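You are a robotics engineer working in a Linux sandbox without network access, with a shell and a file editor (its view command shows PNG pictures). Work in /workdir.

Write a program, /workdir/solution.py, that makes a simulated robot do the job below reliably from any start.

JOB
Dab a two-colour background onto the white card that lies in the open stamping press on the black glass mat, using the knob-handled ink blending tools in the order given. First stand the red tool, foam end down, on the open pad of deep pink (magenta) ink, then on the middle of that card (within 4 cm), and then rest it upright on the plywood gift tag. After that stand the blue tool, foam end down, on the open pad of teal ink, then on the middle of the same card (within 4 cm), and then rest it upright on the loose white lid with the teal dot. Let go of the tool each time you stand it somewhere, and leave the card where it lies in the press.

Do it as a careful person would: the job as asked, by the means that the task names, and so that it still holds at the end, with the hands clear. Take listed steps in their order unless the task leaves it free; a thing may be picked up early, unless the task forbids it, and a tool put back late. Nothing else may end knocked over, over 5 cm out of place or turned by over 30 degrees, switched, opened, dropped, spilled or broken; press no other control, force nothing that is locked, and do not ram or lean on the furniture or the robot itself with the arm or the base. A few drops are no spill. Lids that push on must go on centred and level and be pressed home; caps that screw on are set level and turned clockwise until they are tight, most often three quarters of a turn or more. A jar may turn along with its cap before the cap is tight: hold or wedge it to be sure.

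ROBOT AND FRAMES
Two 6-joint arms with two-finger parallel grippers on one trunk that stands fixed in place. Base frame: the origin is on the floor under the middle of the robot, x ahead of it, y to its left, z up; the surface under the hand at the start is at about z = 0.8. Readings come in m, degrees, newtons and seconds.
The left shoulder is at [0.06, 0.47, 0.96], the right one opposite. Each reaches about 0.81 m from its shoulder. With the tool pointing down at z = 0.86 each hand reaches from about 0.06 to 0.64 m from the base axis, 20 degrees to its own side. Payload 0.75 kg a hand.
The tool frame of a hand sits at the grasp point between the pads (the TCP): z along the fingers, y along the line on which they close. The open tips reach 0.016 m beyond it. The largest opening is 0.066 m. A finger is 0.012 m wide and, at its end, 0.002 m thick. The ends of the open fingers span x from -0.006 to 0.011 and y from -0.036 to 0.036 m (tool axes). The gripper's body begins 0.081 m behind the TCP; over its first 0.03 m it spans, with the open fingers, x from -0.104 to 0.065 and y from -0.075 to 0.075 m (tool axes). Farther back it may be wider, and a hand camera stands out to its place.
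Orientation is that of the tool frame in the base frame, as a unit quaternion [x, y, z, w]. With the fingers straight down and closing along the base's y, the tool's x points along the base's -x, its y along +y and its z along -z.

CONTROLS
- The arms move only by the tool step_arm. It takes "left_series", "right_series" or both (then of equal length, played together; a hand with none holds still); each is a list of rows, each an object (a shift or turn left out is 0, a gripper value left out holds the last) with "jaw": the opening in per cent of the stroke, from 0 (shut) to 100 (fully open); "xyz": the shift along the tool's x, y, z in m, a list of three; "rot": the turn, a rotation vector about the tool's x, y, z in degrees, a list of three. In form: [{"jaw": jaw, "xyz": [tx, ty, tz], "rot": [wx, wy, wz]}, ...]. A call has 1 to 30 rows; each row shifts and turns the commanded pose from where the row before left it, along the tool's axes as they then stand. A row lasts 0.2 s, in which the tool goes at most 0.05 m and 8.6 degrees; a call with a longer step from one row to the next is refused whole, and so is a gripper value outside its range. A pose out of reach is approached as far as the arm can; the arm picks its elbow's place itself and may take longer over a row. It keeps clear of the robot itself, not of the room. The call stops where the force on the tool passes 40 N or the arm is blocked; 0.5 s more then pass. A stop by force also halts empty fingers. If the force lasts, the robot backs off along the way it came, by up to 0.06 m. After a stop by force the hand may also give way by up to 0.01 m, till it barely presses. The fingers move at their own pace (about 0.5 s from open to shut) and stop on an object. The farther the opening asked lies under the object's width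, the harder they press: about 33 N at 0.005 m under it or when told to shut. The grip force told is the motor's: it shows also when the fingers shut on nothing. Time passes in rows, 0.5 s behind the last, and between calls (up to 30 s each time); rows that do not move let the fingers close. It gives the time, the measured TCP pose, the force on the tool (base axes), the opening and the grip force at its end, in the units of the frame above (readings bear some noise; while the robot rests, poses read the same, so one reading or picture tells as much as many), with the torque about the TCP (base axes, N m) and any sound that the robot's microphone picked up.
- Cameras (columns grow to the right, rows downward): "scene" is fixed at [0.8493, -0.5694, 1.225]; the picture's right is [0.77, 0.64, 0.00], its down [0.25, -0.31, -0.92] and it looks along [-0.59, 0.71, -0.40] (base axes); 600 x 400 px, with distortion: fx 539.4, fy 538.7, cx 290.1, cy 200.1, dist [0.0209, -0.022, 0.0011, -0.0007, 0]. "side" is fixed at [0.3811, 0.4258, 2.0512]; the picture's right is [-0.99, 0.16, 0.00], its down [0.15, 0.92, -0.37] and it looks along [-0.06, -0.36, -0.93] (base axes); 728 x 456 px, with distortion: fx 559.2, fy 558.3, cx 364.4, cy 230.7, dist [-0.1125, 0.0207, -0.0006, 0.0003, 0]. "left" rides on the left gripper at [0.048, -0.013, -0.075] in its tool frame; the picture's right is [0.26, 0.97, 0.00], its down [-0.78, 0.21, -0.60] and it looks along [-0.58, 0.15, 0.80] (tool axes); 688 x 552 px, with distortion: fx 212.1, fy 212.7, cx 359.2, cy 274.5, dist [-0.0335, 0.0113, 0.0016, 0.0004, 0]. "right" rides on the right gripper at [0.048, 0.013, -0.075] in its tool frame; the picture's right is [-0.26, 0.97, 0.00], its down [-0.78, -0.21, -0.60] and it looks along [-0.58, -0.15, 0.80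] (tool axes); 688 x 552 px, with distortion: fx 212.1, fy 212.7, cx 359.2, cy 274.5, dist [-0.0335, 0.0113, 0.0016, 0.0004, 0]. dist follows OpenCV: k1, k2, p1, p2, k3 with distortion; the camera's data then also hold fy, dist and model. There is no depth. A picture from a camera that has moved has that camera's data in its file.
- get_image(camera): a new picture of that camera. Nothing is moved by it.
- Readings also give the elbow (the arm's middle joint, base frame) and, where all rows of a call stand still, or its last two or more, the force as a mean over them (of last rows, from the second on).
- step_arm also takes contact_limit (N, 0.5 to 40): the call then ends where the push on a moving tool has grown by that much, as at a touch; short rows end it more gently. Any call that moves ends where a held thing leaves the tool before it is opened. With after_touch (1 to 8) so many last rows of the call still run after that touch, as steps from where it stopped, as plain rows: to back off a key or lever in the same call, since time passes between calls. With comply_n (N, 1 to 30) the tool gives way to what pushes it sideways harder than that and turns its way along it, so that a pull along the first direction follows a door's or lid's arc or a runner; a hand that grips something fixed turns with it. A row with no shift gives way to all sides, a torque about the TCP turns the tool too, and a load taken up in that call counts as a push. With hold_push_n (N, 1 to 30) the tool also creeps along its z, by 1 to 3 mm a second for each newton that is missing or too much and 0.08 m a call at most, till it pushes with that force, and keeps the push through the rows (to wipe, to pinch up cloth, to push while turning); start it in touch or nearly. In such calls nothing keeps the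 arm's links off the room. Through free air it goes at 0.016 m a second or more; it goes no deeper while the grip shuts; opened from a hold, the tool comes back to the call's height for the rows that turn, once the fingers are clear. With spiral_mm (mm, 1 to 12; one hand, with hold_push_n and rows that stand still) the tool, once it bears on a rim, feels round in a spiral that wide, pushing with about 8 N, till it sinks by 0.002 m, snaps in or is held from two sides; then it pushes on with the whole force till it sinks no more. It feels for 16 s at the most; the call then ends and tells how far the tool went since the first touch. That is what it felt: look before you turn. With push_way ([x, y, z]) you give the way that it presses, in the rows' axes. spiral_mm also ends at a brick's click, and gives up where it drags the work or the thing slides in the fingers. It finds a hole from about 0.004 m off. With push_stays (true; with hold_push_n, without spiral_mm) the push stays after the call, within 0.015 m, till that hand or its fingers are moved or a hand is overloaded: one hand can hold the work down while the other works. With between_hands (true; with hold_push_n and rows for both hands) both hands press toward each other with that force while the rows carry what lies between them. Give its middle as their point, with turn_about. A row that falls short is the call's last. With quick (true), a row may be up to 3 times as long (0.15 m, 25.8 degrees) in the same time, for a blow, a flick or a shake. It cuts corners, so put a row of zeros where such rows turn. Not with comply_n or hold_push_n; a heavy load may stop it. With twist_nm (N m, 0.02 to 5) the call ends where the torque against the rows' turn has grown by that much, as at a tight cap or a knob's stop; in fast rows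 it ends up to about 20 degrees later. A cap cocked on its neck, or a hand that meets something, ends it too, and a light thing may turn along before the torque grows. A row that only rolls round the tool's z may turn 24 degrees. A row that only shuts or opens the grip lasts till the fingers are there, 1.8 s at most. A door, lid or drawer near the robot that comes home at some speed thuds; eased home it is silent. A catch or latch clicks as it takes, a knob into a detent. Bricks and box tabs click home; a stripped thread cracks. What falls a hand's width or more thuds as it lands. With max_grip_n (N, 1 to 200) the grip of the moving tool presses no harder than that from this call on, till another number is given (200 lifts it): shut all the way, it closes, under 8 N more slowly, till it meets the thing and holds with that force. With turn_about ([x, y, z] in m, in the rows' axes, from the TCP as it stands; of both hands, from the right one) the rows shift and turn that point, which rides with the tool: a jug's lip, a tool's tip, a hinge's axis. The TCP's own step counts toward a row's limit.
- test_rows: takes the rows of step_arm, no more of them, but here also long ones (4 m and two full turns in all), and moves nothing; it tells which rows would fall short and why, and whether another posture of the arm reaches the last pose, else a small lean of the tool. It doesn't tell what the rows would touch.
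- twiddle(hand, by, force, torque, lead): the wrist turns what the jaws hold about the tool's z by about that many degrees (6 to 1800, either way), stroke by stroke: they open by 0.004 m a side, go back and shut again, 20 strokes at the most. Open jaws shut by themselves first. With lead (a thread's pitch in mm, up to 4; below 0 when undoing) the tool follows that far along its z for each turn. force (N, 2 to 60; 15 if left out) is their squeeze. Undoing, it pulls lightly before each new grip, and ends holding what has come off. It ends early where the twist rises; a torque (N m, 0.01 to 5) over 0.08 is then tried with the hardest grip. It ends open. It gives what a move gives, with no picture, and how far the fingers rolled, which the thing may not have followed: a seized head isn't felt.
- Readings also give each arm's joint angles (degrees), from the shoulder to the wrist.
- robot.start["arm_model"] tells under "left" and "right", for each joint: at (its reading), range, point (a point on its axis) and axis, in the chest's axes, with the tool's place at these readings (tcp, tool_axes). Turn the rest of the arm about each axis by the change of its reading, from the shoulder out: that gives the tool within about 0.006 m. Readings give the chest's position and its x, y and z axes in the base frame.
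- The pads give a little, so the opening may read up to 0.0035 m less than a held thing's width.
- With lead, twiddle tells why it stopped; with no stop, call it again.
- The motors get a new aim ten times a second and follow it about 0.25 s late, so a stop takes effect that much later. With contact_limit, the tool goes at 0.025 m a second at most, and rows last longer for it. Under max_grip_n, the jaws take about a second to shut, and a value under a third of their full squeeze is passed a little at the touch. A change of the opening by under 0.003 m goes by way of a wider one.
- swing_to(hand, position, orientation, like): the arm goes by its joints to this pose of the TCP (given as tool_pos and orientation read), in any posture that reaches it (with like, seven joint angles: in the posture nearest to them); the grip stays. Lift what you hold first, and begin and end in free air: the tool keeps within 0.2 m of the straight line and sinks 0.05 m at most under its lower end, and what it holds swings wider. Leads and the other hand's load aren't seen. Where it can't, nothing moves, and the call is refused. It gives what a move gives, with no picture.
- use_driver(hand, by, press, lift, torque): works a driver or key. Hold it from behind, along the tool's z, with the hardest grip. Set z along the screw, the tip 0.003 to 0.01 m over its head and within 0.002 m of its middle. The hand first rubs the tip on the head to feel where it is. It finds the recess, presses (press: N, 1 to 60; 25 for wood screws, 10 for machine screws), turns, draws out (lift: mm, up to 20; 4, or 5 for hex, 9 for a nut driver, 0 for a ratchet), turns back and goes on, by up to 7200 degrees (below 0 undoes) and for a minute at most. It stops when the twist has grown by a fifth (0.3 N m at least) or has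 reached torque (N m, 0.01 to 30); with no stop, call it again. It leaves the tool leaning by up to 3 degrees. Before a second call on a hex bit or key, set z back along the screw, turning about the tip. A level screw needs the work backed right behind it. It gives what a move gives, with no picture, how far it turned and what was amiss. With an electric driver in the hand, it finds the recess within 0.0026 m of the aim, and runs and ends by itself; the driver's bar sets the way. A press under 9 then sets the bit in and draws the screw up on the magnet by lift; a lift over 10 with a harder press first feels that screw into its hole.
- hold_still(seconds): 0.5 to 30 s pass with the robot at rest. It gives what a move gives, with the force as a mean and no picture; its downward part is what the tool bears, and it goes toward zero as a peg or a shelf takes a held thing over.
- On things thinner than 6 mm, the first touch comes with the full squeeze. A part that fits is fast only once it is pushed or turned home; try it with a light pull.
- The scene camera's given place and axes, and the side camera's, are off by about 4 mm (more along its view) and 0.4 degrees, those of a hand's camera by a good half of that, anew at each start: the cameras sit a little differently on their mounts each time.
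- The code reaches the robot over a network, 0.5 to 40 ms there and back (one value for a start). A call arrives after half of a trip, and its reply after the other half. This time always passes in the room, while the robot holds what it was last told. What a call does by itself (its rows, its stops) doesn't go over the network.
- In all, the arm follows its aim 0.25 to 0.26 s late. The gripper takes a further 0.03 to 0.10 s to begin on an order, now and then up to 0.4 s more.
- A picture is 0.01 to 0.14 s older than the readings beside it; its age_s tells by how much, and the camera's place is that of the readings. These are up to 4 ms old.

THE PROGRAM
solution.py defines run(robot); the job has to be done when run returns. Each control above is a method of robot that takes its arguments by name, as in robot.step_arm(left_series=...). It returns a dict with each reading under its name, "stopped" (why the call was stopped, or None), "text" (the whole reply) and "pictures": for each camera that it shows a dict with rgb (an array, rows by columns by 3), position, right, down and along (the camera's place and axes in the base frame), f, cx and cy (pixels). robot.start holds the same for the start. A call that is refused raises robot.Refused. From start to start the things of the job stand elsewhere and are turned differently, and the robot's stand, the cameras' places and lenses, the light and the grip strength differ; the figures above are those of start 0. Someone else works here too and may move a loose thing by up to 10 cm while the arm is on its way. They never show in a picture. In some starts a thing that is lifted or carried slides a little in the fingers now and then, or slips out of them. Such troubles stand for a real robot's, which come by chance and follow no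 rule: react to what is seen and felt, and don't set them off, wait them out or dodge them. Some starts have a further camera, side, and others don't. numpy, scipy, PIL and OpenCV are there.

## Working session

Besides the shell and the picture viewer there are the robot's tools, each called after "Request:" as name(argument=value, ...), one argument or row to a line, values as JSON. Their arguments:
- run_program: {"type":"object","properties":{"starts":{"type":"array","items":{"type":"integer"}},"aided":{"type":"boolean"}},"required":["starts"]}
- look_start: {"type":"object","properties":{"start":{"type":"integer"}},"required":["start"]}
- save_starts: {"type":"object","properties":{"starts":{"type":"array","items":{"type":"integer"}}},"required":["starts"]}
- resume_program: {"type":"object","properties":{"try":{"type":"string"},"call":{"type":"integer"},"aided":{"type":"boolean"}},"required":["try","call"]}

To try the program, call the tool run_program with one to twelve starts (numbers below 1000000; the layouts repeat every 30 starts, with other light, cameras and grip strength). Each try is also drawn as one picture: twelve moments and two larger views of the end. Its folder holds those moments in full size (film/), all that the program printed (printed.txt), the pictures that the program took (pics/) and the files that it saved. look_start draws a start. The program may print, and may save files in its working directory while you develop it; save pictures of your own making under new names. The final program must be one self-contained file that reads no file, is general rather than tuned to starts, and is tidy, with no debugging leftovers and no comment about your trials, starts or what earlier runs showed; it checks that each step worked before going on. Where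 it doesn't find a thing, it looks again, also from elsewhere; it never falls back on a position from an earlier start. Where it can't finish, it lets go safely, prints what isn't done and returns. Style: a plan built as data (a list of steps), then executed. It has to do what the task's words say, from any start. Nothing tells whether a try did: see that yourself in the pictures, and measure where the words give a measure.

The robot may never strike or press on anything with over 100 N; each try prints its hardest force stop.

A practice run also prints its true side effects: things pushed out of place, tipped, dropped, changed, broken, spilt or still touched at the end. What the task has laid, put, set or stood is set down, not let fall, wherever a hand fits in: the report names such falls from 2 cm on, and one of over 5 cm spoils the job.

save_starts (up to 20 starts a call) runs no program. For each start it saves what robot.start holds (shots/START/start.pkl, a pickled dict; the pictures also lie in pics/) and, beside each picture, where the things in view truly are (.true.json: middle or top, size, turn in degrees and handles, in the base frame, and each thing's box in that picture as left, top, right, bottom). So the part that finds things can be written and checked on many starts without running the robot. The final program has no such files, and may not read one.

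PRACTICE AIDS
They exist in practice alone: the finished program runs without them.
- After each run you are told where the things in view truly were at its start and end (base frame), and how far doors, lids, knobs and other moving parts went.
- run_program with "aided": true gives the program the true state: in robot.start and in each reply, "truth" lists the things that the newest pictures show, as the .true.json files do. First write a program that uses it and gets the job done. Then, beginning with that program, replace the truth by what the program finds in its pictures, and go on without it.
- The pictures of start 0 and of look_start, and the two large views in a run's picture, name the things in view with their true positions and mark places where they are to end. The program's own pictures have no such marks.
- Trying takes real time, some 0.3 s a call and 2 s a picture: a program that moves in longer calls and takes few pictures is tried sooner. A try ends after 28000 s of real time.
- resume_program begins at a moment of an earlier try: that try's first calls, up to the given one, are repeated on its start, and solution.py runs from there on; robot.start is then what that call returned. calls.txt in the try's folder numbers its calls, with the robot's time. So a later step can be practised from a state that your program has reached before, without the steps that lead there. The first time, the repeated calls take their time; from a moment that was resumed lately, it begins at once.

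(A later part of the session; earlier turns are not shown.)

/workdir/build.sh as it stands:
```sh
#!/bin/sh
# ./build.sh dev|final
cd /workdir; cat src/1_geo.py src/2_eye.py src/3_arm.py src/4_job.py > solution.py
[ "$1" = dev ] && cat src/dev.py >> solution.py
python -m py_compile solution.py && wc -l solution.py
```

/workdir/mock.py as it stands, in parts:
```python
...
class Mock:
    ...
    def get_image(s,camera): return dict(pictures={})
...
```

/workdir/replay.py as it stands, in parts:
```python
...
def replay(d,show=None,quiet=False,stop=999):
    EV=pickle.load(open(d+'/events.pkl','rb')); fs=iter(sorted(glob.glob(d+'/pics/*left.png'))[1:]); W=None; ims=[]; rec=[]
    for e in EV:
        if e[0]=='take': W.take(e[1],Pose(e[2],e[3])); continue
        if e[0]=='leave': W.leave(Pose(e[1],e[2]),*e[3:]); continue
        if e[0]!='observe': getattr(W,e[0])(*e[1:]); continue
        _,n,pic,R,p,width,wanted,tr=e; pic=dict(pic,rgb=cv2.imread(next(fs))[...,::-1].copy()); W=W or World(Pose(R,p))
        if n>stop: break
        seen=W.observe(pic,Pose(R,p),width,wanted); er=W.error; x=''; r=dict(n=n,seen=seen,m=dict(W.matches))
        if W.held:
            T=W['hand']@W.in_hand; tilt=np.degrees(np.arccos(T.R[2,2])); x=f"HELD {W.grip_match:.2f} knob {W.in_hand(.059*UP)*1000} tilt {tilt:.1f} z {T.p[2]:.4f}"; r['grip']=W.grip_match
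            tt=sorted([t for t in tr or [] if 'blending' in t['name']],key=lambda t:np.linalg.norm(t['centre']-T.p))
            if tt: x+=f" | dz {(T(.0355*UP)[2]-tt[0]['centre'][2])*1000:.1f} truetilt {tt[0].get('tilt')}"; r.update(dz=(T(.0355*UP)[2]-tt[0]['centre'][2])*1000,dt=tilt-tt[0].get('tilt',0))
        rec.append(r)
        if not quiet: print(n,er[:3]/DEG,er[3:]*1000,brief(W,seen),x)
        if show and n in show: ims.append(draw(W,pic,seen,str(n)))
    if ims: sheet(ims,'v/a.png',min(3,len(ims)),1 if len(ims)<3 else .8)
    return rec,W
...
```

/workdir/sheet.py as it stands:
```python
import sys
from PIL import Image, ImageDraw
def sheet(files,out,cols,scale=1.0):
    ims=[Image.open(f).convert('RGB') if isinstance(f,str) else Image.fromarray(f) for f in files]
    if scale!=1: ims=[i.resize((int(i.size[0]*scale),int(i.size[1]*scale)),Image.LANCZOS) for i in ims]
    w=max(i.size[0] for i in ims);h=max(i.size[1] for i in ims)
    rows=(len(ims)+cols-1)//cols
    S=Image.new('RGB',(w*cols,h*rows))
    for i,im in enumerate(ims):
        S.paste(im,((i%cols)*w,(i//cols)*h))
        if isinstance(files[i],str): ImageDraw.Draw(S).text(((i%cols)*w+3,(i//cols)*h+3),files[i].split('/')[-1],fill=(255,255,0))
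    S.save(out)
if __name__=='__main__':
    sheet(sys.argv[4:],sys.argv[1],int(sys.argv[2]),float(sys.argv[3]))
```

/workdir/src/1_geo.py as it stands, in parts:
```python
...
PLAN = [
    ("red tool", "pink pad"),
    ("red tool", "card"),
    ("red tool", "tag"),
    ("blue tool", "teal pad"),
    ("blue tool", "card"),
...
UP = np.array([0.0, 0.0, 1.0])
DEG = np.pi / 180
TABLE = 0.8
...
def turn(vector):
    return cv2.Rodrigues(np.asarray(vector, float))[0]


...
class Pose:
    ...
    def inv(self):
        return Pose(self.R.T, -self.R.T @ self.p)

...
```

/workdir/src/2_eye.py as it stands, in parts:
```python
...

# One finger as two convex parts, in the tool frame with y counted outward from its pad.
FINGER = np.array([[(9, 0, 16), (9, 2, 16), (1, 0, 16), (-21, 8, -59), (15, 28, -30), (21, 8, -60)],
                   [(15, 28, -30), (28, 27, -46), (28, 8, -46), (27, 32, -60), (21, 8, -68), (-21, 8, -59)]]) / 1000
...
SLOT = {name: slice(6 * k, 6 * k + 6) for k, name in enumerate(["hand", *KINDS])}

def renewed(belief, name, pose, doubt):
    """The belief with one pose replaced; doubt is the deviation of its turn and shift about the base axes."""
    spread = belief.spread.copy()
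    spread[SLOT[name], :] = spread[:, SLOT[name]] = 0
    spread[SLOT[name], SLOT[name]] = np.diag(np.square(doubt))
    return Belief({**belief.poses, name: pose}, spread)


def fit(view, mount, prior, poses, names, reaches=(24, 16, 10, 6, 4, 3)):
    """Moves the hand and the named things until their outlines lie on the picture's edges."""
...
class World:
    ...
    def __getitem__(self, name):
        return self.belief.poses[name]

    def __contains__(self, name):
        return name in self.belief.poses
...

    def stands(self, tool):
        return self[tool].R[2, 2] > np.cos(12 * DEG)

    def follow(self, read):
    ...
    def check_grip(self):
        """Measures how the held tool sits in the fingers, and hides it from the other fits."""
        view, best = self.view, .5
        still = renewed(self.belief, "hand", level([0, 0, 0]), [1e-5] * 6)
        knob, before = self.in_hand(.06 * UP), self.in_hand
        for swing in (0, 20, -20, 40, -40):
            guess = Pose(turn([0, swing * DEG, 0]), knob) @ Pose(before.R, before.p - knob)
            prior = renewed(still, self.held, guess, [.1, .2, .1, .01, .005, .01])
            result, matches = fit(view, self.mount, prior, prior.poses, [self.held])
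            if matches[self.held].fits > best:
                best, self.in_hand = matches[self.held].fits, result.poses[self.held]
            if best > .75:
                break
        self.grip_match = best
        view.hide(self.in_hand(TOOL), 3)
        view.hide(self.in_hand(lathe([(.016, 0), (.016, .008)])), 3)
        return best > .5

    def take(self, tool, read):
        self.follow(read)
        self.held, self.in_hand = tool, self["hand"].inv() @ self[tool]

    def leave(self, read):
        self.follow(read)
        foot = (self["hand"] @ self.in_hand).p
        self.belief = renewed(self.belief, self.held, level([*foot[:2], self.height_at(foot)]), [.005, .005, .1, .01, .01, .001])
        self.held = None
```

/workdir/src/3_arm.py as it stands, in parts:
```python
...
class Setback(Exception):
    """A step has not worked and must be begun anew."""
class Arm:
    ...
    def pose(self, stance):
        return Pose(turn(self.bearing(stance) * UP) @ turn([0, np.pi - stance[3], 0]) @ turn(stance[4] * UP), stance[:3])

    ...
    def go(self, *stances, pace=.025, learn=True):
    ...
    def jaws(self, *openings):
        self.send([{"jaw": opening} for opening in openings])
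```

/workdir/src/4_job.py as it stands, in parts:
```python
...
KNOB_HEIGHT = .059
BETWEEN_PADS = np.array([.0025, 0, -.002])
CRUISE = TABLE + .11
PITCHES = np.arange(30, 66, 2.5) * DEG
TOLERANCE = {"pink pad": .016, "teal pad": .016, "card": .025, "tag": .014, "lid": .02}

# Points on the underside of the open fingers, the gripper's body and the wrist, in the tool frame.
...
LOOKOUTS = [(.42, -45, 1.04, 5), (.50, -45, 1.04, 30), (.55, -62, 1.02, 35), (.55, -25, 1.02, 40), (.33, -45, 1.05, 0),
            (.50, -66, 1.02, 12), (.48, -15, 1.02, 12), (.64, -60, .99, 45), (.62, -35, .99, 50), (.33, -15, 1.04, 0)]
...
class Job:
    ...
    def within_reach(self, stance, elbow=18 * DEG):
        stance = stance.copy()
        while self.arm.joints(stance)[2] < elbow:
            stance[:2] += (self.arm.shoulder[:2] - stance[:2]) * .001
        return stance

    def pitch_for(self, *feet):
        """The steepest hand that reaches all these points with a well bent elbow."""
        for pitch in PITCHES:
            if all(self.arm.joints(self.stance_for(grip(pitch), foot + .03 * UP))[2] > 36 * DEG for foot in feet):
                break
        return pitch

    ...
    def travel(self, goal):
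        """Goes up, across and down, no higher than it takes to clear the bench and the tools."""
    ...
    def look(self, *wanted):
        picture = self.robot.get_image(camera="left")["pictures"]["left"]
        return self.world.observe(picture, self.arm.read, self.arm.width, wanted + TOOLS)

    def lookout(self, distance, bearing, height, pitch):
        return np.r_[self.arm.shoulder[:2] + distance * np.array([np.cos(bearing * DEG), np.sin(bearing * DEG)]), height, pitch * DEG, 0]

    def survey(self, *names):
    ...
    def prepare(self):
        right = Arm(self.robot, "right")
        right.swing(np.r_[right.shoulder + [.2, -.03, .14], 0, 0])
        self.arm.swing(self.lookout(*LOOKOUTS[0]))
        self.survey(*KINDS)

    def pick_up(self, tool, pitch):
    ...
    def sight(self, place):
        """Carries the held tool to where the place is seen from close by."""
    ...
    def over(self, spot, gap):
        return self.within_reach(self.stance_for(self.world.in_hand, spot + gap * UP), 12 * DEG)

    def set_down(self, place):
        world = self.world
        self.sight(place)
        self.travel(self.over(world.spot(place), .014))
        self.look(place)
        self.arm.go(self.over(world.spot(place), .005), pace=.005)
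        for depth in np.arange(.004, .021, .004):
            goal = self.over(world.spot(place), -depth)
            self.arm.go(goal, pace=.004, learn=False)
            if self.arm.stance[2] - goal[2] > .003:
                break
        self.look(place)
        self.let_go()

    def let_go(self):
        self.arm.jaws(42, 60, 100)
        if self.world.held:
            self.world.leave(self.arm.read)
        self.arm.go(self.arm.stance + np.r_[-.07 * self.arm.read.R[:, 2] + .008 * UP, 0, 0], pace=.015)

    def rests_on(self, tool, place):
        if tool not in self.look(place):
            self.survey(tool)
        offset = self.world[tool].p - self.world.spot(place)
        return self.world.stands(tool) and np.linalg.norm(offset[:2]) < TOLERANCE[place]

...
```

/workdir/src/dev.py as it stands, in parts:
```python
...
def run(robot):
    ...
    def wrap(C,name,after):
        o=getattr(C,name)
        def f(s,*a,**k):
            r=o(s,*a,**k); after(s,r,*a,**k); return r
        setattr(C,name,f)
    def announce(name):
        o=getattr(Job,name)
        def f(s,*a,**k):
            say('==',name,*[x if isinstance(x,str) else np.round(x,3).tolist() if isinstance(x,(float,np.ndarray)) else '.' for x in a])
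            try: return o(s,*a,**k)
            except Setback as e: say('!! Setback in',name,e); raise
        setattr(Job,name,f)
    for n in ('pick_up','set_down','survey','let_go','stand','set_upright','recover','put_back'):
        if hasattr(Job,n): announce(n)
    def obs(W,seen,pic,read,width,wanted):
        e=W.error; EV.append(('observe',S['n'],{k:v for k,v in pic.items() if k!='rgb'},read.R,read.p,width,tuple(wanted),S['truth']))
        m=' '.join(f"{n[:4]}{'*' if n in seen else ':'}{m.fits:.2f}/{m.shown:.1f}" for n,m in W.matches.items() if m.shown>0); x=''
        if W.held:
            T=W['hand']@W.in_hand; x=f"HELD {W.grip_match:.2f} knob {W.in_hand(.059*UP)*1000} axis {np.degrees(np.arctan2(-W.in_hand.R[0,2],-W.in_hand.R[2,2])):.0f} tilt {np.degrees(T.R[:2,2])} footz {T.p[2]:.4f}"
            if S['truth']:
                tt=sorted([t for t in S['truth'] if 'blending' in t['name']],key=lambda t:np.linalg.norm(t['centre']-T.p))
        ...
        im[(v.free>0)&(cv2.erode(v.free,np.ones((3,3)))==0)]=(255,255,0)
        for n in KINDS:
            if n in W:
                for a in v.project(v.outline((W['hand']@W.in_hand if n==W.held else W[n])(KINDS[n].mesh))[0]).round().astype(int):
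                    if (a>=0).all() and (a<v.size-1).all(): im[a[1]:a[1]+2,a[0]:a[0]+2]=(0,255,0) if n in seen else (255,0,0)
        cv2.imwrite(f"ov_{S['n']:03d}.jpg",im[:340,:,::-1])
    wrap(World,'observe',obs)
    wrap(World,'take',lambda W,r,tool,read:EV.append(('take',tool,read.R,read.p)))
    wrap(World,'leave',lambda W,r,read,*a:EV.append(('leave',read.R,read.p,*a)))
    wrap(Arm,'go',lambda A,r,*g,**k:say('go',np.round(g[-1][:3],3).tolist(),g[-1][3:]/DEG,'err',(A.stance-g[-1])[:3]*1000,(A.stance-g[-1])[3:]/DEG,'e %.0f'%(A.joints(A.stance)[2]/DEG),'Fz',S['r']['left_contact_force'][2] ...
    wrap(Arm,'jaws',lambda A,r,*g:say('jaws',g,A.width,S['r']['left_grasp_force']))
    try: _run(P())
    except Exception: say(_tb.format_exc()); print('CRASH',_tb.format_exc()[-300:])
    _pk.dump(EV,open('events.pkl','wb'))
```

View /workdir/runs/012_start1/film.png

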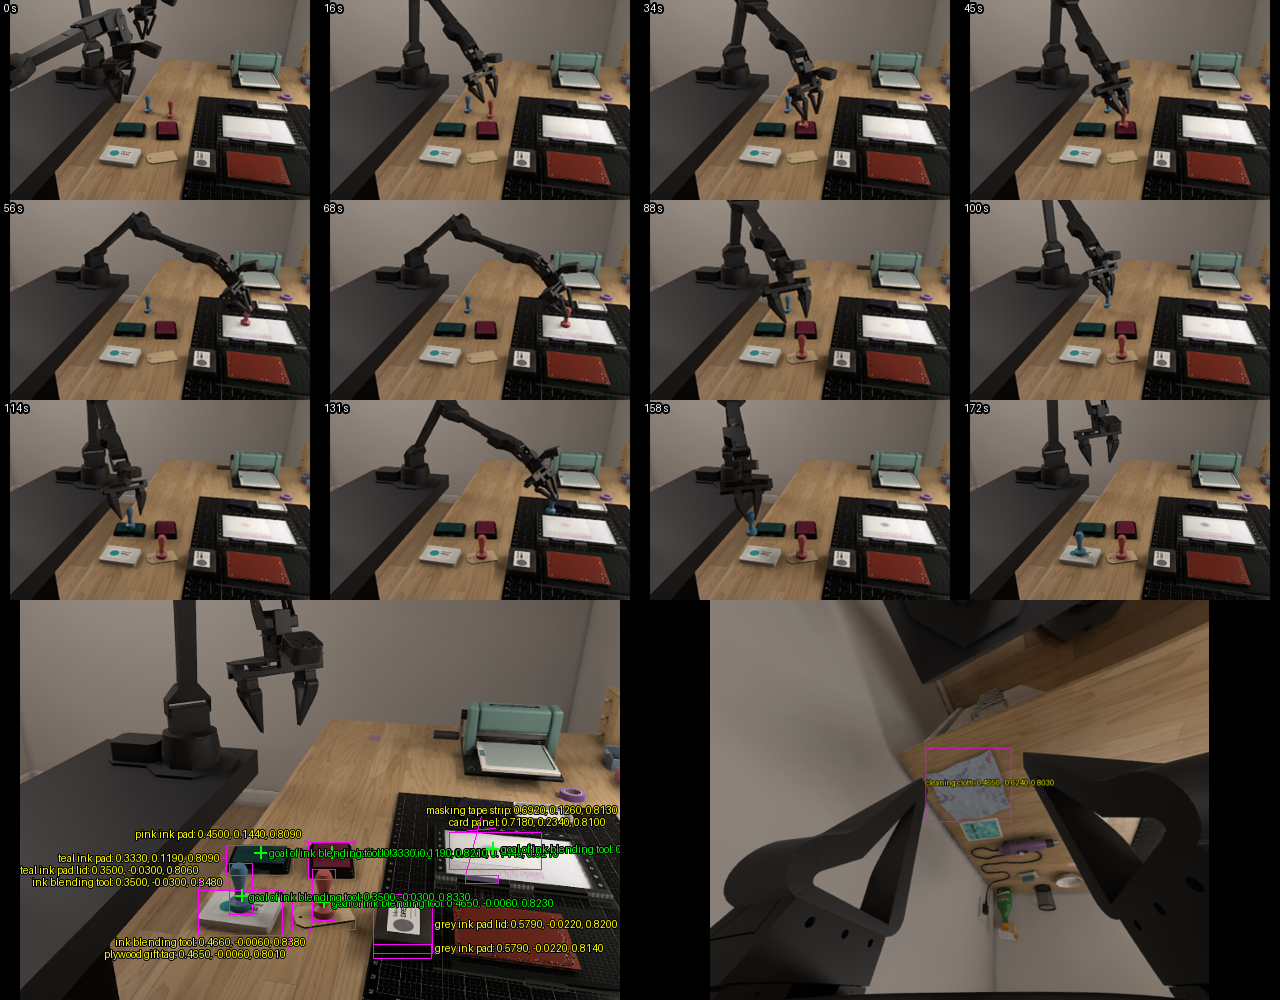

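```bash
cd /workdir; cut -c1-230 runs/012_start1/trace.txt | sed -n 1,70p; cat runs/012_start1/printed.txt | head; ls runs/012_start1
```

```text
[  2   3.5] == survey pink pad teal pad lid card red tool blue tool tag
[  3   4.8] go [0.357, 0.173, 1.04] [5. 0.] err [ 1.9 -1.  -2. ] [-0.2 -0.1] e 72 Fz -5.0 w 0.066
[  4   4.8] look [ 2.5 -1.4  0.1] [-0.3  0.4 -4.7] pink*1.00/1.0 teal*1.00/1.0 red *0.89/1.0 blue*1.00/1.0 tag*1.00/1.0 
[  5   8.9] go [0.413, 0.116, 1.04] [30.  0.] err [-1.3 -0.8 -1.8] [-0.3  0.1] e 77 Fz 5.5 w 0.066
[  6   8.9] look [ 2.5 -2.3 -0.5] [-0.9 -0.6 -5.1] pink*1.00/0.9 tag*0.99/1.0 lid*0.66/0.8 card*0.89/1.0 
[  6   8.9] == stand red tool pink pad
[  6   8.9] == pick_up red tool 0.524
[  7  13.4] go [0.415, 0.264, 0.924] [29.1 -6.6] err [-0.4 -1.3 -0.2] [ 0.  -0.3] e 111 Fz -1.8 w 0.066
[  8  13.4] look [ 3.  -1.1 -2.5] [-2.9 -2.  -3.9] pink*1.00/0.7 teal*0.95/0.5 lid*1.00/0.5 card*0.82/0.9 red *0.85/1.0 blue:0.86/0.1 tag*1.00/0.6 
[  9  15.9] go [0.442, 0.257, 0.884] [30.5 -6.3] err [0.3 2.1 1.5] [0.1 0.3] e 110 Fz 1.6 w 0.066
[ 10  15.9] look [ 3.  -1.  -2.5] [-3.5 -2.8 -4.7] pink*1.00/0.6 teal*0.95/0.3 lid:1.00/0.1 card*0.71/0.9 red *0.83/1.0 tag*0.98/0.5 
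[ 11  17.8] go [0.453, 0.252, 0.863] [30.5 -6.1] err [0.4 0.4 1.8] [-0.1 -0. ] e 108 Fz 4.5 w 0.066
[ 12  17.8] look [ 2.9 -1.  -2.4] [-3.8 -2.8 -4.5] pink*1.00/0.5 card*0.69/0.8 red *0.84/1.0 tag*0.96/0.3 
[ 13  19.7] jaws (50, 42, 35, 0) 0.0213 33.4
[ 14  21.4] go [0.456, 0.251, 0.891] [31.1 -5.9] err [-0.6  0.8 -2.3] [-0.3 -0. ] e 106 Fz -10.9 w 0.0213
[ 15  21.4] look [ 3.  -1.1 -2.1] [-3.8 -2.4 -4.6] pink*1.00/1.0 card*0.68/0.4 tag*0.99/0.9 HELD 0.61 knob [11.4 -3.3  2.2] axis 21 tilt [-10.   -0.2] footz 0.8179 TRUE z 0.8225 tilt 0
[ 15  21.4] == set_down pink pad
[ 16  24.1] go [0.455, 0.157, 0.922] [ 22.7 -19.4] err [ 0.7  0.3 -1.7] [-0.2  0.3] e 84 Fz -0.6 w 0.0213
[ 17  24.1] look [ 2.5 -1.4 -2.2] [-1.1 -1.1 -7.3] pink*1.00/0.8 lid*1.00/0.4 card:0.29/0.4 tag*1.00/1.0 HELD 0.55 knob [12.9 -3.9  0.5] axis 20 tilt [-2.2  0.5] footz 0.8487 TRUE z 0.8555 tilt 10
[ 18  26.1] go [0.469, 0.142, 0.903] [ 20.4 -22.4] err [ 1.5 -0.3 -0.7] [0.  0.1] e 77 Fz 5.9 w 0.0213
[ 19  26.1] look [ 2.3 -1.8 -1.8] [-2.1 -0.4 -7.4] pink*0.96/0.8 lid:1.00/0.2 card*0.76/0.3 tag*0.99/1.0 HELD 0.70 knob [12.8 -3.7  1.4] axis 20 tilt [-0.1  0.4] footz 0.8301 TRUE z 0.8375 tilt 12
[ 20  27.9] go [0.469, 0.141, 0.895] [ 20.1 -21.9] err [-0.   0.1  1.7] [ 0.7 -0.4] e 78 Fz 6.0 w 0.0213
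[ 21  29.6] go [0.469, 0.141, 0.886] [ 20.1 -21.9] err [-0.1 -1.3 -0. ] [ 0.  -0.1] e 78 Fz 6.0 w 0.0213
[ 22  31.1] go [0.469, 0.141, 0.882] [ 20.1 -21.9] err [ 0.3 -1.3  2.5] [0.2 0. ] e 78 Fz 3.8 w 0.0213
[ 23  32.7] go [0.469, 0.141, 0.878] [ 20.1 -21.9] err [ 1.  -1.7  5.9] [0.4 0.1] e 78 Fz 8.1 w 0.0213
[ 24  32.7] look [ 2.5 -0.8 -1.9] [ 0.4 -1.4 -7.4] pink*0.97/0.9 lid:1.00/0.2 card*0.55/0.3 tag*0.99/1.0 HELD 0.94 knob [ 5.7 -0.6 -1.5] axis 34 tilt [15.5 -1.4] footz 0.8190 TRUE z 0.8205 tilt 17
[ 24  32.7] == let_go
[ 25  34.0] jaws (42, 60, 100) 0.0657 0.0
[ 26  36.3] go [0.451, 0.156, 0.951] [ 20.  -21.8] err [ 0.6  0.7 -1.9] [-0.3 -0.2] e 79 Fz -8.8 w 0.0657
[ 27  36.3] look [ 2.5 -2.  -1.8] [ 0.6 -1.2 -8.3] pink*0.87/1.0 lid*1.00/0.4 card*0.89/0.6 red *0.88/1.0 tag*0.99/1.0 
[ 27  36.3] == stand red tool card
[ 27  36.3] == pick_up red tool 0.785
[ 28  39.3] go [0.406, 0.173, 0.934] [45.  -4.5] err [0.2 0.6 1.5] [-0.2  0.1] e 113 Fz 6.6 w 0.0657
[ 29  39.3] look [ 2.8 -1.7 -2.7] [ 0.8 -6.  -6. ] pink*0.89/1.0 teal:1.00/0.2 lid*1.00/0.7 card*0.92/0.7 red *0.93/1.0 tag*0.98/1.0 
[ 30  41.5] go [0.431, 0.159, 0.9] [45.5 -4.6] err [-1.5  0.5 -2.1] [-0.5 -0.5] e 109 Fz 3.5 w 0.0657
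[ 31  41.5] look [ 2.6 -1.5 -2.8] [-0.2 -5.9 -6.4] pink*0.75/1.0 teal:0.93/0.2 lid*0.98/0.6 card*0.87/0.5 red *0.74/1.0 tag*0.99/0.9 
[ 32  43.4] go [0.445, 0.148, 0.884] [45.5 -4.2] err [-0.4 -0.7  0. ] [-0.  -0.1] e 106 Fz 4.8 w 0.0657
[ 33  43.4] look [ 2.9 -1.  -3. ] [-0.6 -5.2 -5.2] pink*0.86/1.0 lid*0.98/0.5 card*0.82/0.5 red *0.91/1.0 tag*0.98/0.8 
[ 34  45.1] jaws (50, 42, 35, 0) 0.0213 32.8
[ 35  46.8] go [0.446, 0.147, 0.909] [45.7 -4.1] err [ 0.  -0.2  1.8] [0.2 0.1] e 105 Fz -10.3 w 0.0213
[ 36  46.8] look [ 3.  -1.5 -3.2] [-0.9 -5.7 -5.1] pink*0.95/0.5 lid*0.97/0.5 card*0.72/0.9 tag*0.99/1.0 HELD 0.76 knob [ 4.9 -0.8 -1.1] axis 42 tilt [-3.1  1. ] footz 0.8439 TRUE z 0.8455 tilt 0
[ 36  46.8] == set_down card
[ 37  50.6] go [0.676, 0.261, 0.919] [41.7 -6.2] err [-1.1  0.6 -0.9] [-0.4  0.4] e 59 Fz -0.3 w 0.0213
[ 38  50.6] look [ 5.3 -0.6 -2.3] [ 4.4 -4.3 -3.6] card*0.87/0.6 HELD 0.78 knob [ 4.6 -0.3  1.2] axis 43 tilt [ 1.6 -2.5] footz 0.8513 TRUE z 0.8525 tilt 4
[ 39  53.0] go [0.723, 0.244, 0.891] [43.6 -8.5] err [2.3 1.8 2.7] [0.4 0.1] e 40 Fz 5.2 w 0.0213
[ 40  53.0] look [ 4.2 -1.1 -1.8] [ 7.8 -2.5 -6. ] card*0.95/0.5 HELD 0.78 knob [ 5.  -0.5  0.7] axis 42 tilt [-0.9  1.6] footz 0.8243 TRUE z 0.8275 tilt 3
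[ 41  55.0] go [0.72, 0.241, 0.884] [42.7 -6.7] err [-1.4 -0.5 -2.9] [-0.3 -0.1] e 41 Fz 2.0 w 0.0213
[ 42  56.5] go [0.72, 0.241, 0.875] [42.7 -6.7] err [ 0.4 -0.9  0.9] [0.1 0.3] e 41 Fz 5.1 w 0.0213
[ 43  58.0] go [0.72, 0.241, 0.871] [42.7 -6.7] err [ 1.  -2.8  4. ] [ 0.9 -0.1] e 42 Fz 7.5 w 0.0213
[ 44  58.0] look [ 4.2 -1.  -1.9] [ 7.3 -2.7 -5.8] card*0.90/0.4 HELD 0.81 knob [ 4.8 -0.6  0.9] axis 43 tilt [-0.6  0.2] footz 0.8061 TRUE z 0.8095 tilt 2
[ 44  58.0] == let_go
[ 45  60.4] jaws (42, 60, 100) 0.066 0.1
[ 46  62.7] go [0.674, 0.255, 0.929] [42.7 -6.9] err [0.6 0.4 1.6] [ 0.3 -0.2] e 59 Fz -4.7 w 0.066
[ 47  62.7] look [ 4.  -0.7 -2.1] [ 9.8 -0.6 -6.3] card*0.87/0.7 red *0.97/1.0 
[ 47  62.7] == stand red tool tag
[ 47  62.7] == pick_up red tool 0.698
[ 48  64.2] go [0.673, 0.244, 0.928] [40.7 -6.1] err [-0.2 -0.2  0.3] [0.  0.4] e 55 Fz -0.8 w 0.066
[ 49  64.2] look [ 3.9 -0.7 -2. ] [ 9.8  0.1 -6.4] card*0.87/0.7 red *0.94/1.0 
[ 50  66.4] go [0.701, 0.234, 0.893] [40.6 -6. ] err [-0.3 -1.3  0.8] [ 0.  -0.2] e 45 Fz 0.0 w 0.066
[ 51  66.4] look [ 3.7 -0.7 -2. ] [ 9.   0.7 -6.1] card*0.71/0.5 red *0.91/1.0 
[ 52  68.3] go [0.717, 0.229, 0.873] [40.5 -5.9] err [-1.   0.5  0.2] [ 0.1 -0. ] e 38 Fz 1.6 w 0.066
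[ 53  68.3] look [ 3.8 -0.8 -1.9] [ 8.5  0.7 -6.2] card*0.78/0.4 red *0.77/1.0 
[ 54  70.0] jaws (50, 42, 35, 0) 0.0207 33.0
[ 55  71.8] go [0.717, 0.229, 0.899] [40.5 -5.9] err [ 0.5 -0.6  2.4] [0.2 0. ] e 35 Fz -5.9 w 0.0207
[ 56  71.8] look [ 3.9 -0.8 -1.7] [ 8.6  0.7 -6.8] card*0.89/0.4 HELD 0.70 knob [ 4.3 -1.2 -0.6] axis 35 tilt [-5.3 -0.8] footz 0.8331 TRUE z 0.8385 tilt 1
[ 56  71.8] == set_down tag
[ 57  76.8] go [0.394, -0.037, 0.92] [38.3 -8.3] err [ 0.1  2.  -2.4] [-0.5 -0.1] e 70 Fz 0.4 w 0.0207
[ 58  76.8] look [ 2.4 -2.2 -2. ] [ 0.3 -2.9 -5.9] lid*1.00/0.3 card:0.96/0.2 tag*0.95/1.0 HELD 0.91 knob [ 1.6 -0.2 -1.7] axis 40 tilt [ 2.7 -1.6] footz 0.8530 TRUE z 0.8535 tilt 3
[ 59  79.2] go [0.468, -0.002, 0.881] [40.3 -6.3] err [ 0.7 -1.  -1.6] [0.3 0.1] e 69 Fz 5.2 w 0.0207
[ 60  79.2] look [ 2.6 -2.7 -2.5] [-1.4 -4.2 -6.8] lid:1.00/0.2 card*0.74/0.4 tag*0.98/0.8 HELD 0.93 knob [ 2.9  0.1 -2. ] axis 39 tilt [-1.3  1.4] footz 0.8137 TRUE z 0.8165 tilt 0
calls.txt
events.pkl
film
film.png
ov_004.jpg
ov_006.jpg
ov_008.jpg
ov_010.jpg
ov_012.jpg
ov_015.jpg
ov_017.jpg
ov_019.jpg
ov_024.jpg
ov_027.jpg
ov_029.jpg
ov_031.jpg
ov_033.jpg
ov_036.jpg
ov_038.jpg
ov_040.jpg
ov_044.jpg
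ov_047.jpg
ov_049.jpg
ov_051.jpg
ov_053.jpg
ov_056.jpg
ov_058.jpg
ov_060.jpg
ov_064.jpg
ov_067.jpg
ov_069.jpg
ov_071.jpg
ov_073.jpg
ov_076.jpg
ov_078.jpg
ov_080.jpg
ov_084.jpg
ov_087.jpg
ov_089.jpg
ov_091.jpg
ov_093.jpg
ov_096.jpg
ov_098.jpg
ov_100.jpg
ov_104.jpg
ov_107.jpg
ov_109.jpg
ov_111.jpg
ov_113.jpg
ov_116.jpg
ov_118.jpg
ov_120.jpg
ov_123.jpg
ov_126.jpg
pics
printed.txt
solution.py
trace.txt
```

```bash
cd /workdir && cat > crop.py <<'E'
import sys,cv2,numpy as np
from sheet import sheet
d=sys.argv[1]; ims=[]
for n in sys.argv[2:]:
    im=cv2.imread(f'{d}/ov_{int(n):03d}.jpg')[...,::-1]; im=cv2.resize(im[60:340,200:480],None,fx=1.5,fy=1.5,interpolation=cv2.INTER_CUBIC).copy(); cv2.putText(im,n,(5,20),0,.7,(255,255,255),2); ims.append(im)
sheet(ims,'v/a.png',min(3,len(ims)),1)
E
python crop.py runs/012_start1 12 15 17 19 24 36; grep -h HELD runs/012_start*/trace.txt | sed 's/.*HELD/HELD/' | awk '{printf "%s ",$2} END{print ""}'
```

```text
0.82 0.75 0.92 0.85 0.82 0.78 0.83 0.81 0.98 0.89 0.98 0.99 0.95 0.97 0.95 0.98 0.87 0.90 0.90 0.90 0.95 0.86 0.88 0.88 0.61 0.55 0.70 0.94 0.76 0.78 0.78 0.81 0.70 0.91 0.93 0.93 0.85 0.98 0.96 0.96 0.91 0.91 0.95 0.91 0.71 0.86 0.95 0.94 0.90 0.96 0.84 0.94 0.91 0.64 0.67 0.98 0.95 0.96 0.95 0.93 0.87 0.98 0.96 0.98 0.99 0.62 0.94 0.68 0.73 0.95 0.98 0.97 
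```

View /workdir/v/a.png

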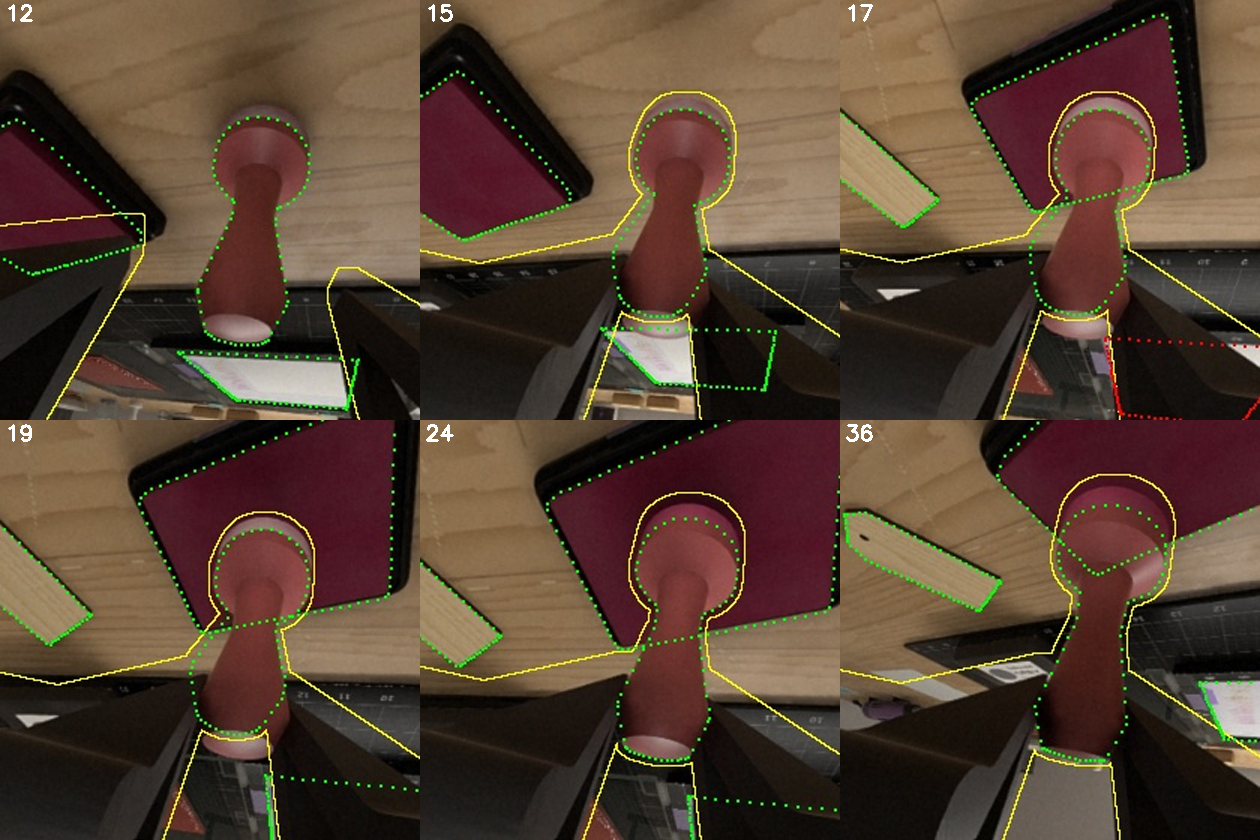

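```bash
cd /workdir && python - <<'E'
s=open('src/2_eye.py').read()
s=s.replace('''def renewed(belief, name, pose, doubt):
    """The belief with one pose replaced; doubt is the deviation of its turn and shift about the base axes."""
    spread = belief.spread.copy()
    spread[SLOT[name], :] = spread[:, SLOT[name]] = 0
    spread[SLOT[name], SLOT[name]] = np.diag(np.square(doubt))
''','''def renewed(belief, name, pose, doubt, pivot=0.0):
    """The belief with one pose replaced; doubt is the deviation of its turn and shift at a height on its axis."""
    spread, lever = belief.spread.copy(), np.eye(6)
    lever[3:, :3] = np.cross(np.eye(3), pivot * pose.R[:, 2])
    spread[SLOT[name], :] = spread[:, SLOT[name]] = 0
    spread[SLOT[name], SLOT[name]] = lever @ np.diag(np.square(doubt)) @ lever.T
''')
old=s[s.index("        knob, before = self.in_hand(.06"):s.index("        self.grip_match = best")]
new='''        before = self.in_hand
        height = before.inv()(BETWEEN_PADS)[2]
        pivot = before(height * UP)
        for swing, slide, reaches in [(0, 0, (6, 4, 3))] + [(swing, slide, (16, 10, 6, 4, 3)) for slide in (0, .006)
                                                             for swing in (0, 15, -15, 30, -30)]:
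            guess = Pose(turn([0, swing * DEG, 0]), pivot) @ Pose(before.R, before.p - pivot - slide * before.R[:, 2])
            prior = renewed(still, self.held, guess, [.03, .15, .03, .002, .001, .002], height)
            result, matches = fit(view, self.mount, prior, prior.poses, [self.held], reaches)
            if matches[self.held].fits > best + .03:
                best, self.in_hand = matches[self.held].fits, result.poses[self.held]
            if best > .8:
                break
'''
s=s.replace(old,new)
s=s.replace("\n# One finger as two","BETWEEN_PADS = np.array([.0025, 0, -.002])\n\n# One finger as two")
open('src/2_eye.py','w').write(s)
s=open('src/4_job.py').read().replace("BETWEEN_PADS = np.array([.0025, 0, -.002])\n","")
open('src/4_job.py','w').write(s)
E
python - <<'E'
import numpy as np
# check lever: v_origin = v_pivot + w x (origin - pivot) = v_pivot + (h*axis) x w
h=np.array([0,0,.06]); w=np.array([0,.1,0]); print(np.cross(np.eye(3),h)@w, np.cross(w,-h))
E
for s in 0 1 2; do (OMP_NUM_THREADS=1 python replay.py runs/012_start$s | grep HELD | sed 's/^\([0-9]*\) .*HELD/\1/' > v/r$s.txt) & done; wait; paste v/r0.txt v/r1.txt v/r2.txt | sed 's/truetilt/tt/g; s/knob//g; s/ z 0.8[0-9]*//g'
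```

```text
[-0.006  0.     0.   ] [-0.006  0.     0.   ]
17 0.82  [ 3.6  0.1 -2.5] tilt 0.9 | dz -1.2 tt 1	15 0.76  [ 5.5 -0.7 -0.7] tilt 0.8 | dz -0.0 tt 0	17 0.85  [ 5.   1.2 -3. ] tilt 1.4 | dz -1.4 tt 1
19 0.76  [ 3.6 -0.4 -2.6] tilt 1.6 | dz 0.0 tt 2	17 0.81  [ 5.8 -0.5 -1.1] tilt 8.8 | dz -2.7 tt 10	19 0.97  [ 4.5  1.1 -2.4] tilt 0.9 | dz -1.0 tt 3
21 0.91  [ 3.7 -0.4 -2. ] tilt 0.6 | dz -1.6 tt 1	19 0.87  [ 6.1 -0.5 -0.8] tilt 10.5 | dz -2.9 tt 12	21 0.89  [ 5.2  1.7 -3.3] tilt 1.3 | dz -2.0 tt 1
24 0.88  [ 3.6 -0.6 -3. ] tilt 0.6 | dz -1.7 tt 1	24 0.95  [ 5.7 -0.6 -1.5] tilt 15.8 | dz -2.8 tt 17	25 0.94  [ 5.3  1.6 -3.3] tilt 1.0 | dz -2.6 tt 2
36 0.82  [ 5.4  0.4 -1.4] tilt 2.0 | dz -3.5 tt 1	36 0.78  [ 4.7 -0.6 -0.9] tilt 2.7 | dz -1.7 tt 0	37 0.92  [ 6.6  1.6 -2.7] tilt 2.3 | dz -2.4 tt 2
38 0.81  [ 5.8 -0.  -0.3] tilt 2.6 | dz -3.2 tt 2	38 0.78  [ 4.9 -0.4  0.7] tilt 2.7 | dz -1.0 tt 4	39 0.76  [ 5.7  1.6 -2. ] tilt 1.1 | dz -0.4 tt 1
40 0.82  [ 5.6 -0.5 -0.5] tilt 0.6 | dz -3.3 tt 2	40 0.83  [ 4.7 -0.5  1. ] tilt 1.5 | dz -3.3 tt 3	41 0.97  [ 5.9  1.7 -1.5] tilt 10.2 | dz -1.5 tt 11
44 0.82  [ 5.8 -0.4 -0.2] tilt 0.4 | dz -2.7 tt 2	44 0.81  [ 4.9 -0.5  1. ] tilt 0.9 | dz -3.4 tt 2	45 0.96  [ 6.1  1.7 -1.7] tilt 17.5 | dz -2.0 tt 19
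56 0.98  [ 2.1 -0.2 -3.9] tilt 1.6 | dz -3.0 tt 2	56 0.74  [ 4.  -0.7 -0.5] tilt 4.6 | dz -5.5 tt 1	57 0.93  [ 2.3  1.7 -3.8] tilt 2.4 | dz -1.9 tt 3
58 0.83  [ 1.7  0.1 -4.3] tilt 1.4 | dz -2.4 tt 2	58 0.87  [ 2.  -0.2 -2. ] tilt 2.4 | dz -0.6 tt 3	59 0.96  [ 2.3  1.6 -4. ] tilt 2.0 | dz -2.2 tt 3
60 0.98  [ 2.4 -0.1 -5.3] tilt 0.6 | dz -1.5 tt 0	60 0.94  [ 2.9  0.  -2. ] tilt 2.0 | dz -2.8 tt 0	61 0.96  [ 1.9  1.4 -3.6] tilt 1.1 | dz -0.6 tt 1
64 0.96  [ 2.3  0.2 -5. ] tilt 0.7 | dz -1.7 tt 0	64 0.92  [ 3.  -0.3 -2.2] tilt 0.6 | dz -2.6 tt 2	64 0.93  [ 2.   1.4 -4. ] tilt 1.7 | dz -1.1 tt 1
76 0.95  [ 4.3 -0.2 -3.3] tilt 1.1 | dz -2.5 tt 0	76 0.84  [ 6.9 -0.6 -1.7] tilt 0.6 | dz -3.2 tt 1	76 0.87  [ 3.5  1.  -4.3] tilt 2.2 | dz 0.6 tt 3
78 0.97  [ 4.6 -0.5 -3.6] tilt 1.6 | dz -1.3 tt 2	78 1.00  [ 7.4 -0.5 -2. ] tilt 2.0 | dz -2.8 tt 0	78 0.98  [ 3.9  1.  -4. ] tilt 0.4 | dz -2.4 tt 2
80 0.95  [ 4.7 -0.7 -3.5] tilt 1.5 | dz -3.2 tt 2	80 0.98  [ 7.3 -0.3 -2. ] tilt 0.5 | dz -1.6 tt 1	80 0.96  [ 3.9  1.3 -4. ] tilt 0.6 | dz -2.0 tt 1
84 0.97  [ 5.5 -0.8 -4.8] tilt 0.8 | dz -1.6 tt 2	84 0.98  [ 7.5 -0.5 -2.8] tilt 1.0 | dz -0.4 tt 1	84 0.92  [ 4.9  1.1 -5.2] tilt 2.0 | dz -1.5 tt 1
98 0.82  [ 1.8  0.1 -0.8] tilt 1.3 | dz -3.1 tt 2	96 0.91  [ 5.3 -0.7 -1.2] tilt 1.1 | dz -2.1 tt 1	96 0.97  [ 5.2  1.6 -2.5] tilt 1.5 | dz -1.4 tt 0
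100 0.81  [1.6 0.2 0. ] tilt 4.8 | dz 5.0 tt 5	98 0.88  [ 5.5 -0.7 -1.3] tilt 1.9 | dz -2.8 tt 3	98 0.74  [ 5.4  2.1 -2.9] tilt 2.4 | dz -0.3 tt 2
102 0.83  [ 1.8  0.  -0.2] tilt 4.2 | dz 0.8 tt 4	100 0.91  [ 5.5 -0.5 -1.4] tilt 0.5 | dz -3.2 tt 2	100 0.96  [ 5.4  1.8 -2.6] tilt 9.1 | dz -2.1 tt 10
105 0.83  [ 2.  -0.1  0. ] tilt 1.7 | dz 0.0 tt 4	104 0.93  [ 5.5 -0.5 -1.5] tilt 0.2 | dz -2.8 tt 1	103 0.91  [ 5.4  1.9 -3. ] tilt 3.2 | dz -3.0 tt 4
117 0.95  [ 3.  -0.2 -0.3] tilt 2.1 | dz -2.3 tt 0	116 0.67  [ 3.8  0.1 -0.7] tilt 2.8 | dz -3.9 tt 2	115 0.85  [ 4.   1.3 -2.4] tilt 2.3 | dz -2.7 tt 3
119 0.85  [ 2.1 -0.3  0.3] tilt 4.9 | dz 2.7 tt 4	118 0.84  [ 3.5 -0.2 -1.3] tilt 1.1 | dz -2.1 tt 1	117 0.95  [ 5.2  1.1 -2.8] tilt 5.9 | dz -1.2 tt 7
121 0.88  [ 1.8 -0.3  0.8] tilt 2.2 | dz -2.3 tt 2	120 0.95  [ 2.9 -0.  -2.6] tilt 2.1 | dz -0.9 tt 4	119 0.96  [ 5.5  1.2 -2.5] tilt 1.4 | dz 1.3 tt 2
125 0.88  [ 2.1 -0.5 -0.1] tilt 0.2 | dz -1.9 tt 0	123 0.96  [ 2.9  0.1 -2.6] tilt 0.8 | dz -1.6 tt 1	122 0.97  [ 4.7  1.1 -2.9] tilt 0.7 | dz -0.0 tt 2
```

```bash
cd /workdir && python - <<'E'
s=open('src/4_job.py').read()
old=s[s.index("    def set_down(self, place):"):s.index("    def let_go(self):")]
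new='''    def hover(self, place):
        """Brings the held tool upright over the middle of the place, as a picture confirms."""
        world = self.world
        self.sight(place)
        for _ in range(6):
            spot = world.spot(place)
            self.travel(self.over(spot, .014))
            if place not in self.look(place):
                self.sight(place)
            elif np.linalg.norm(world.spot(place) - spot) < .01 and world.tilt(world.held) < 6 * DEG:
                return
        raise Setback(f"cannot line up with the {place}")

    def set_down(self, place):
        world = self.world
        self.hover(place)
        self.arm.go(self.over(world.spot(place), .005), pace=.005)
        for depth in np.arange(.004, .021, .004):
            goal = self.over(world.spot(place), -depth)
            self.arm.go(goal, pace=.004, learn=False)
            if self.arm.stance[2] - goal[2] > .003:
                break
        if place not in self.look(place) or not self.is_on(world.held, place):
            raise Setback(f"the {world.held} has not come down on the {place}")
        self.let_go()

'''
s=s.replace(old,new)
old=s[s.index("    def rests_on(self, tool, place):"):]
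new='''    def is_on(self, tool, place):
        offset = self.world[tool].p - self.world.spot(place)
        return self.world.stands(tool) and np.linalg.norm(offset[:2]) < TOLERANCE[place] and abs(offset[2]) < .009

    def stand(self, tool, place):
        world = self.world
        if not world.held:
            if tool not in world:
                self.survey(tool)
            self.pick_up(tool, self.pitch_for(world[tool].p, world.spot(place)))
        self.set_down(place)
        if tool not in self.look(place):
            self.survey(tool)
        if not self.is_on(tool, place):
            raise Setback(f"the {tool} does not stand on the {place}")

    def recover(self):
        if self.world.held and self.arm.width < THINNEST_HOLD:
            self.world.lose()
        if not self.world.held:
            self.arm.jaws(100, 100)
        self.arm.go(self.within_reach(self.arm.stance + [0, 0, .03, 0, 0]), pace=.012)
        self.look()

    def carry_out(self, tool, place):
        for attempt in range(ATTEMPTS):
            try:
                if attempt:
                    self.recover()
                return self.stand(tool, place)
            except (Setback, self.robot.Refused) as trouble:
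                reason = trouble
        raise Setback(reason)


def run(robot):
    job = Job(robot)
    job.prepare()
    for tool, place in PLAN:
        job.carry_out(tool, place)
    job.travel(job.lookout(*LOOKOUTS[0]))
'''
s=s.replace(old,new)
s=s.replace("CRUISE = TABLE + .11\n","CRUISE = TABLE + .11\nTHINNEST_HOLD = .009\nATTEMPTS = 4\n")
s=s.replace('''        picture = self.robot.get_image(camera="left")["pictures"]["left"]
''','''        if self.world.held and self.arm.width < THINNEST_HOLD:
            raise Setback(f"the {self.world.held} has slipped out")
        picture = self.robot.get_image(camera="left")["pictures"]["left"]
''')
open('src/4_job.py','w').write(s)
s=open('src/2_eye.py').read()
s=s.replace('''        return self.belief.poses[name]

    def __contains__''','''        return self["hand"] @ self.in_hand if name == self.held else self.belief.poses[name]

    def __contains__''')
s=s.replace('''    def stands(self, tool):
        return self[tool].R[2, 2] > np.cos(12 * DEG)
''','''    def tilt(self, tool):
        return np.arccos(min(1, self[tool].R[2, 2]))

    def stands(self, tool):
        return self.tilt(tool) < 12 * DEG
''')
s=s.replace('''        self.held, self.in_hand = tool, self["hand"].inv() @ self[tool]
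''','''        self.in_hand, self.held = self["hand"].inv() @ self[tool], tool
''')
s=s.replace('''        foot = (self["hand"] @ self.in_hand).p
''','''        foot = self[self.held].p
''')
s+='''
    def lose(self):
        del self.belief.poses[self.held]
        self.held = None
'''
open('src/2_eye.py','w').write(s)
s=open('src/dev.py').read()
s=s.replace("    wrap(World,'leave'","    wrap(World,'lose',lambda W,r:EV.append(('lose',)))\n    wrap(World,'leave'")
s=s.replace("'stand','set_upright'","'stand','hover','set_upright'")
s=s.replace("    _pk.dump(EV","    _pk.dump(EV")
open('src/dev.py','w').write(s)
E
cat > summ.py <<'E'
import sys,glob,re
for d in sorted(sum([glob.glob(f'runs/{a}*') for a in sys.argv[1:]],[]),key=lambda d:(d[5:8],int(d.split('start')[1]))):
    try: L=open(d+'/trace.txt').read().split('\n')
    except Exception: print(d,'no trace'); continue
    held=[l for l in L if 'HELD' in l]; g=[float(l.split('HELD')[1].split()[0]) for l in held]
    tt=[int(L[i-1].split()[-1]) for i,l in enumerate(L) if '== let_go' in l and 'TRUE' in L[i-1] and L[i-1].split()[-1].isdigit()]
    print(d,'end',[l for l in L if l.startswith('[')][-1][:12],'looks',sum(' look ' in l for l in L),'surveys',sum('== survey' in l for l in L),'mingrip',min(g or [0]),'tilts',tt)
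    last=None
    for l in L:
        if any(w in l for w in('!!','STOPPED','TEXT','Error')):
            k=l.split(' in ')[-1].split(' ',1)[-1]
            if k!=last: print('    ',l[:200])
            last=k
E
./build.sh dev
```

```text
846 solution.py
```

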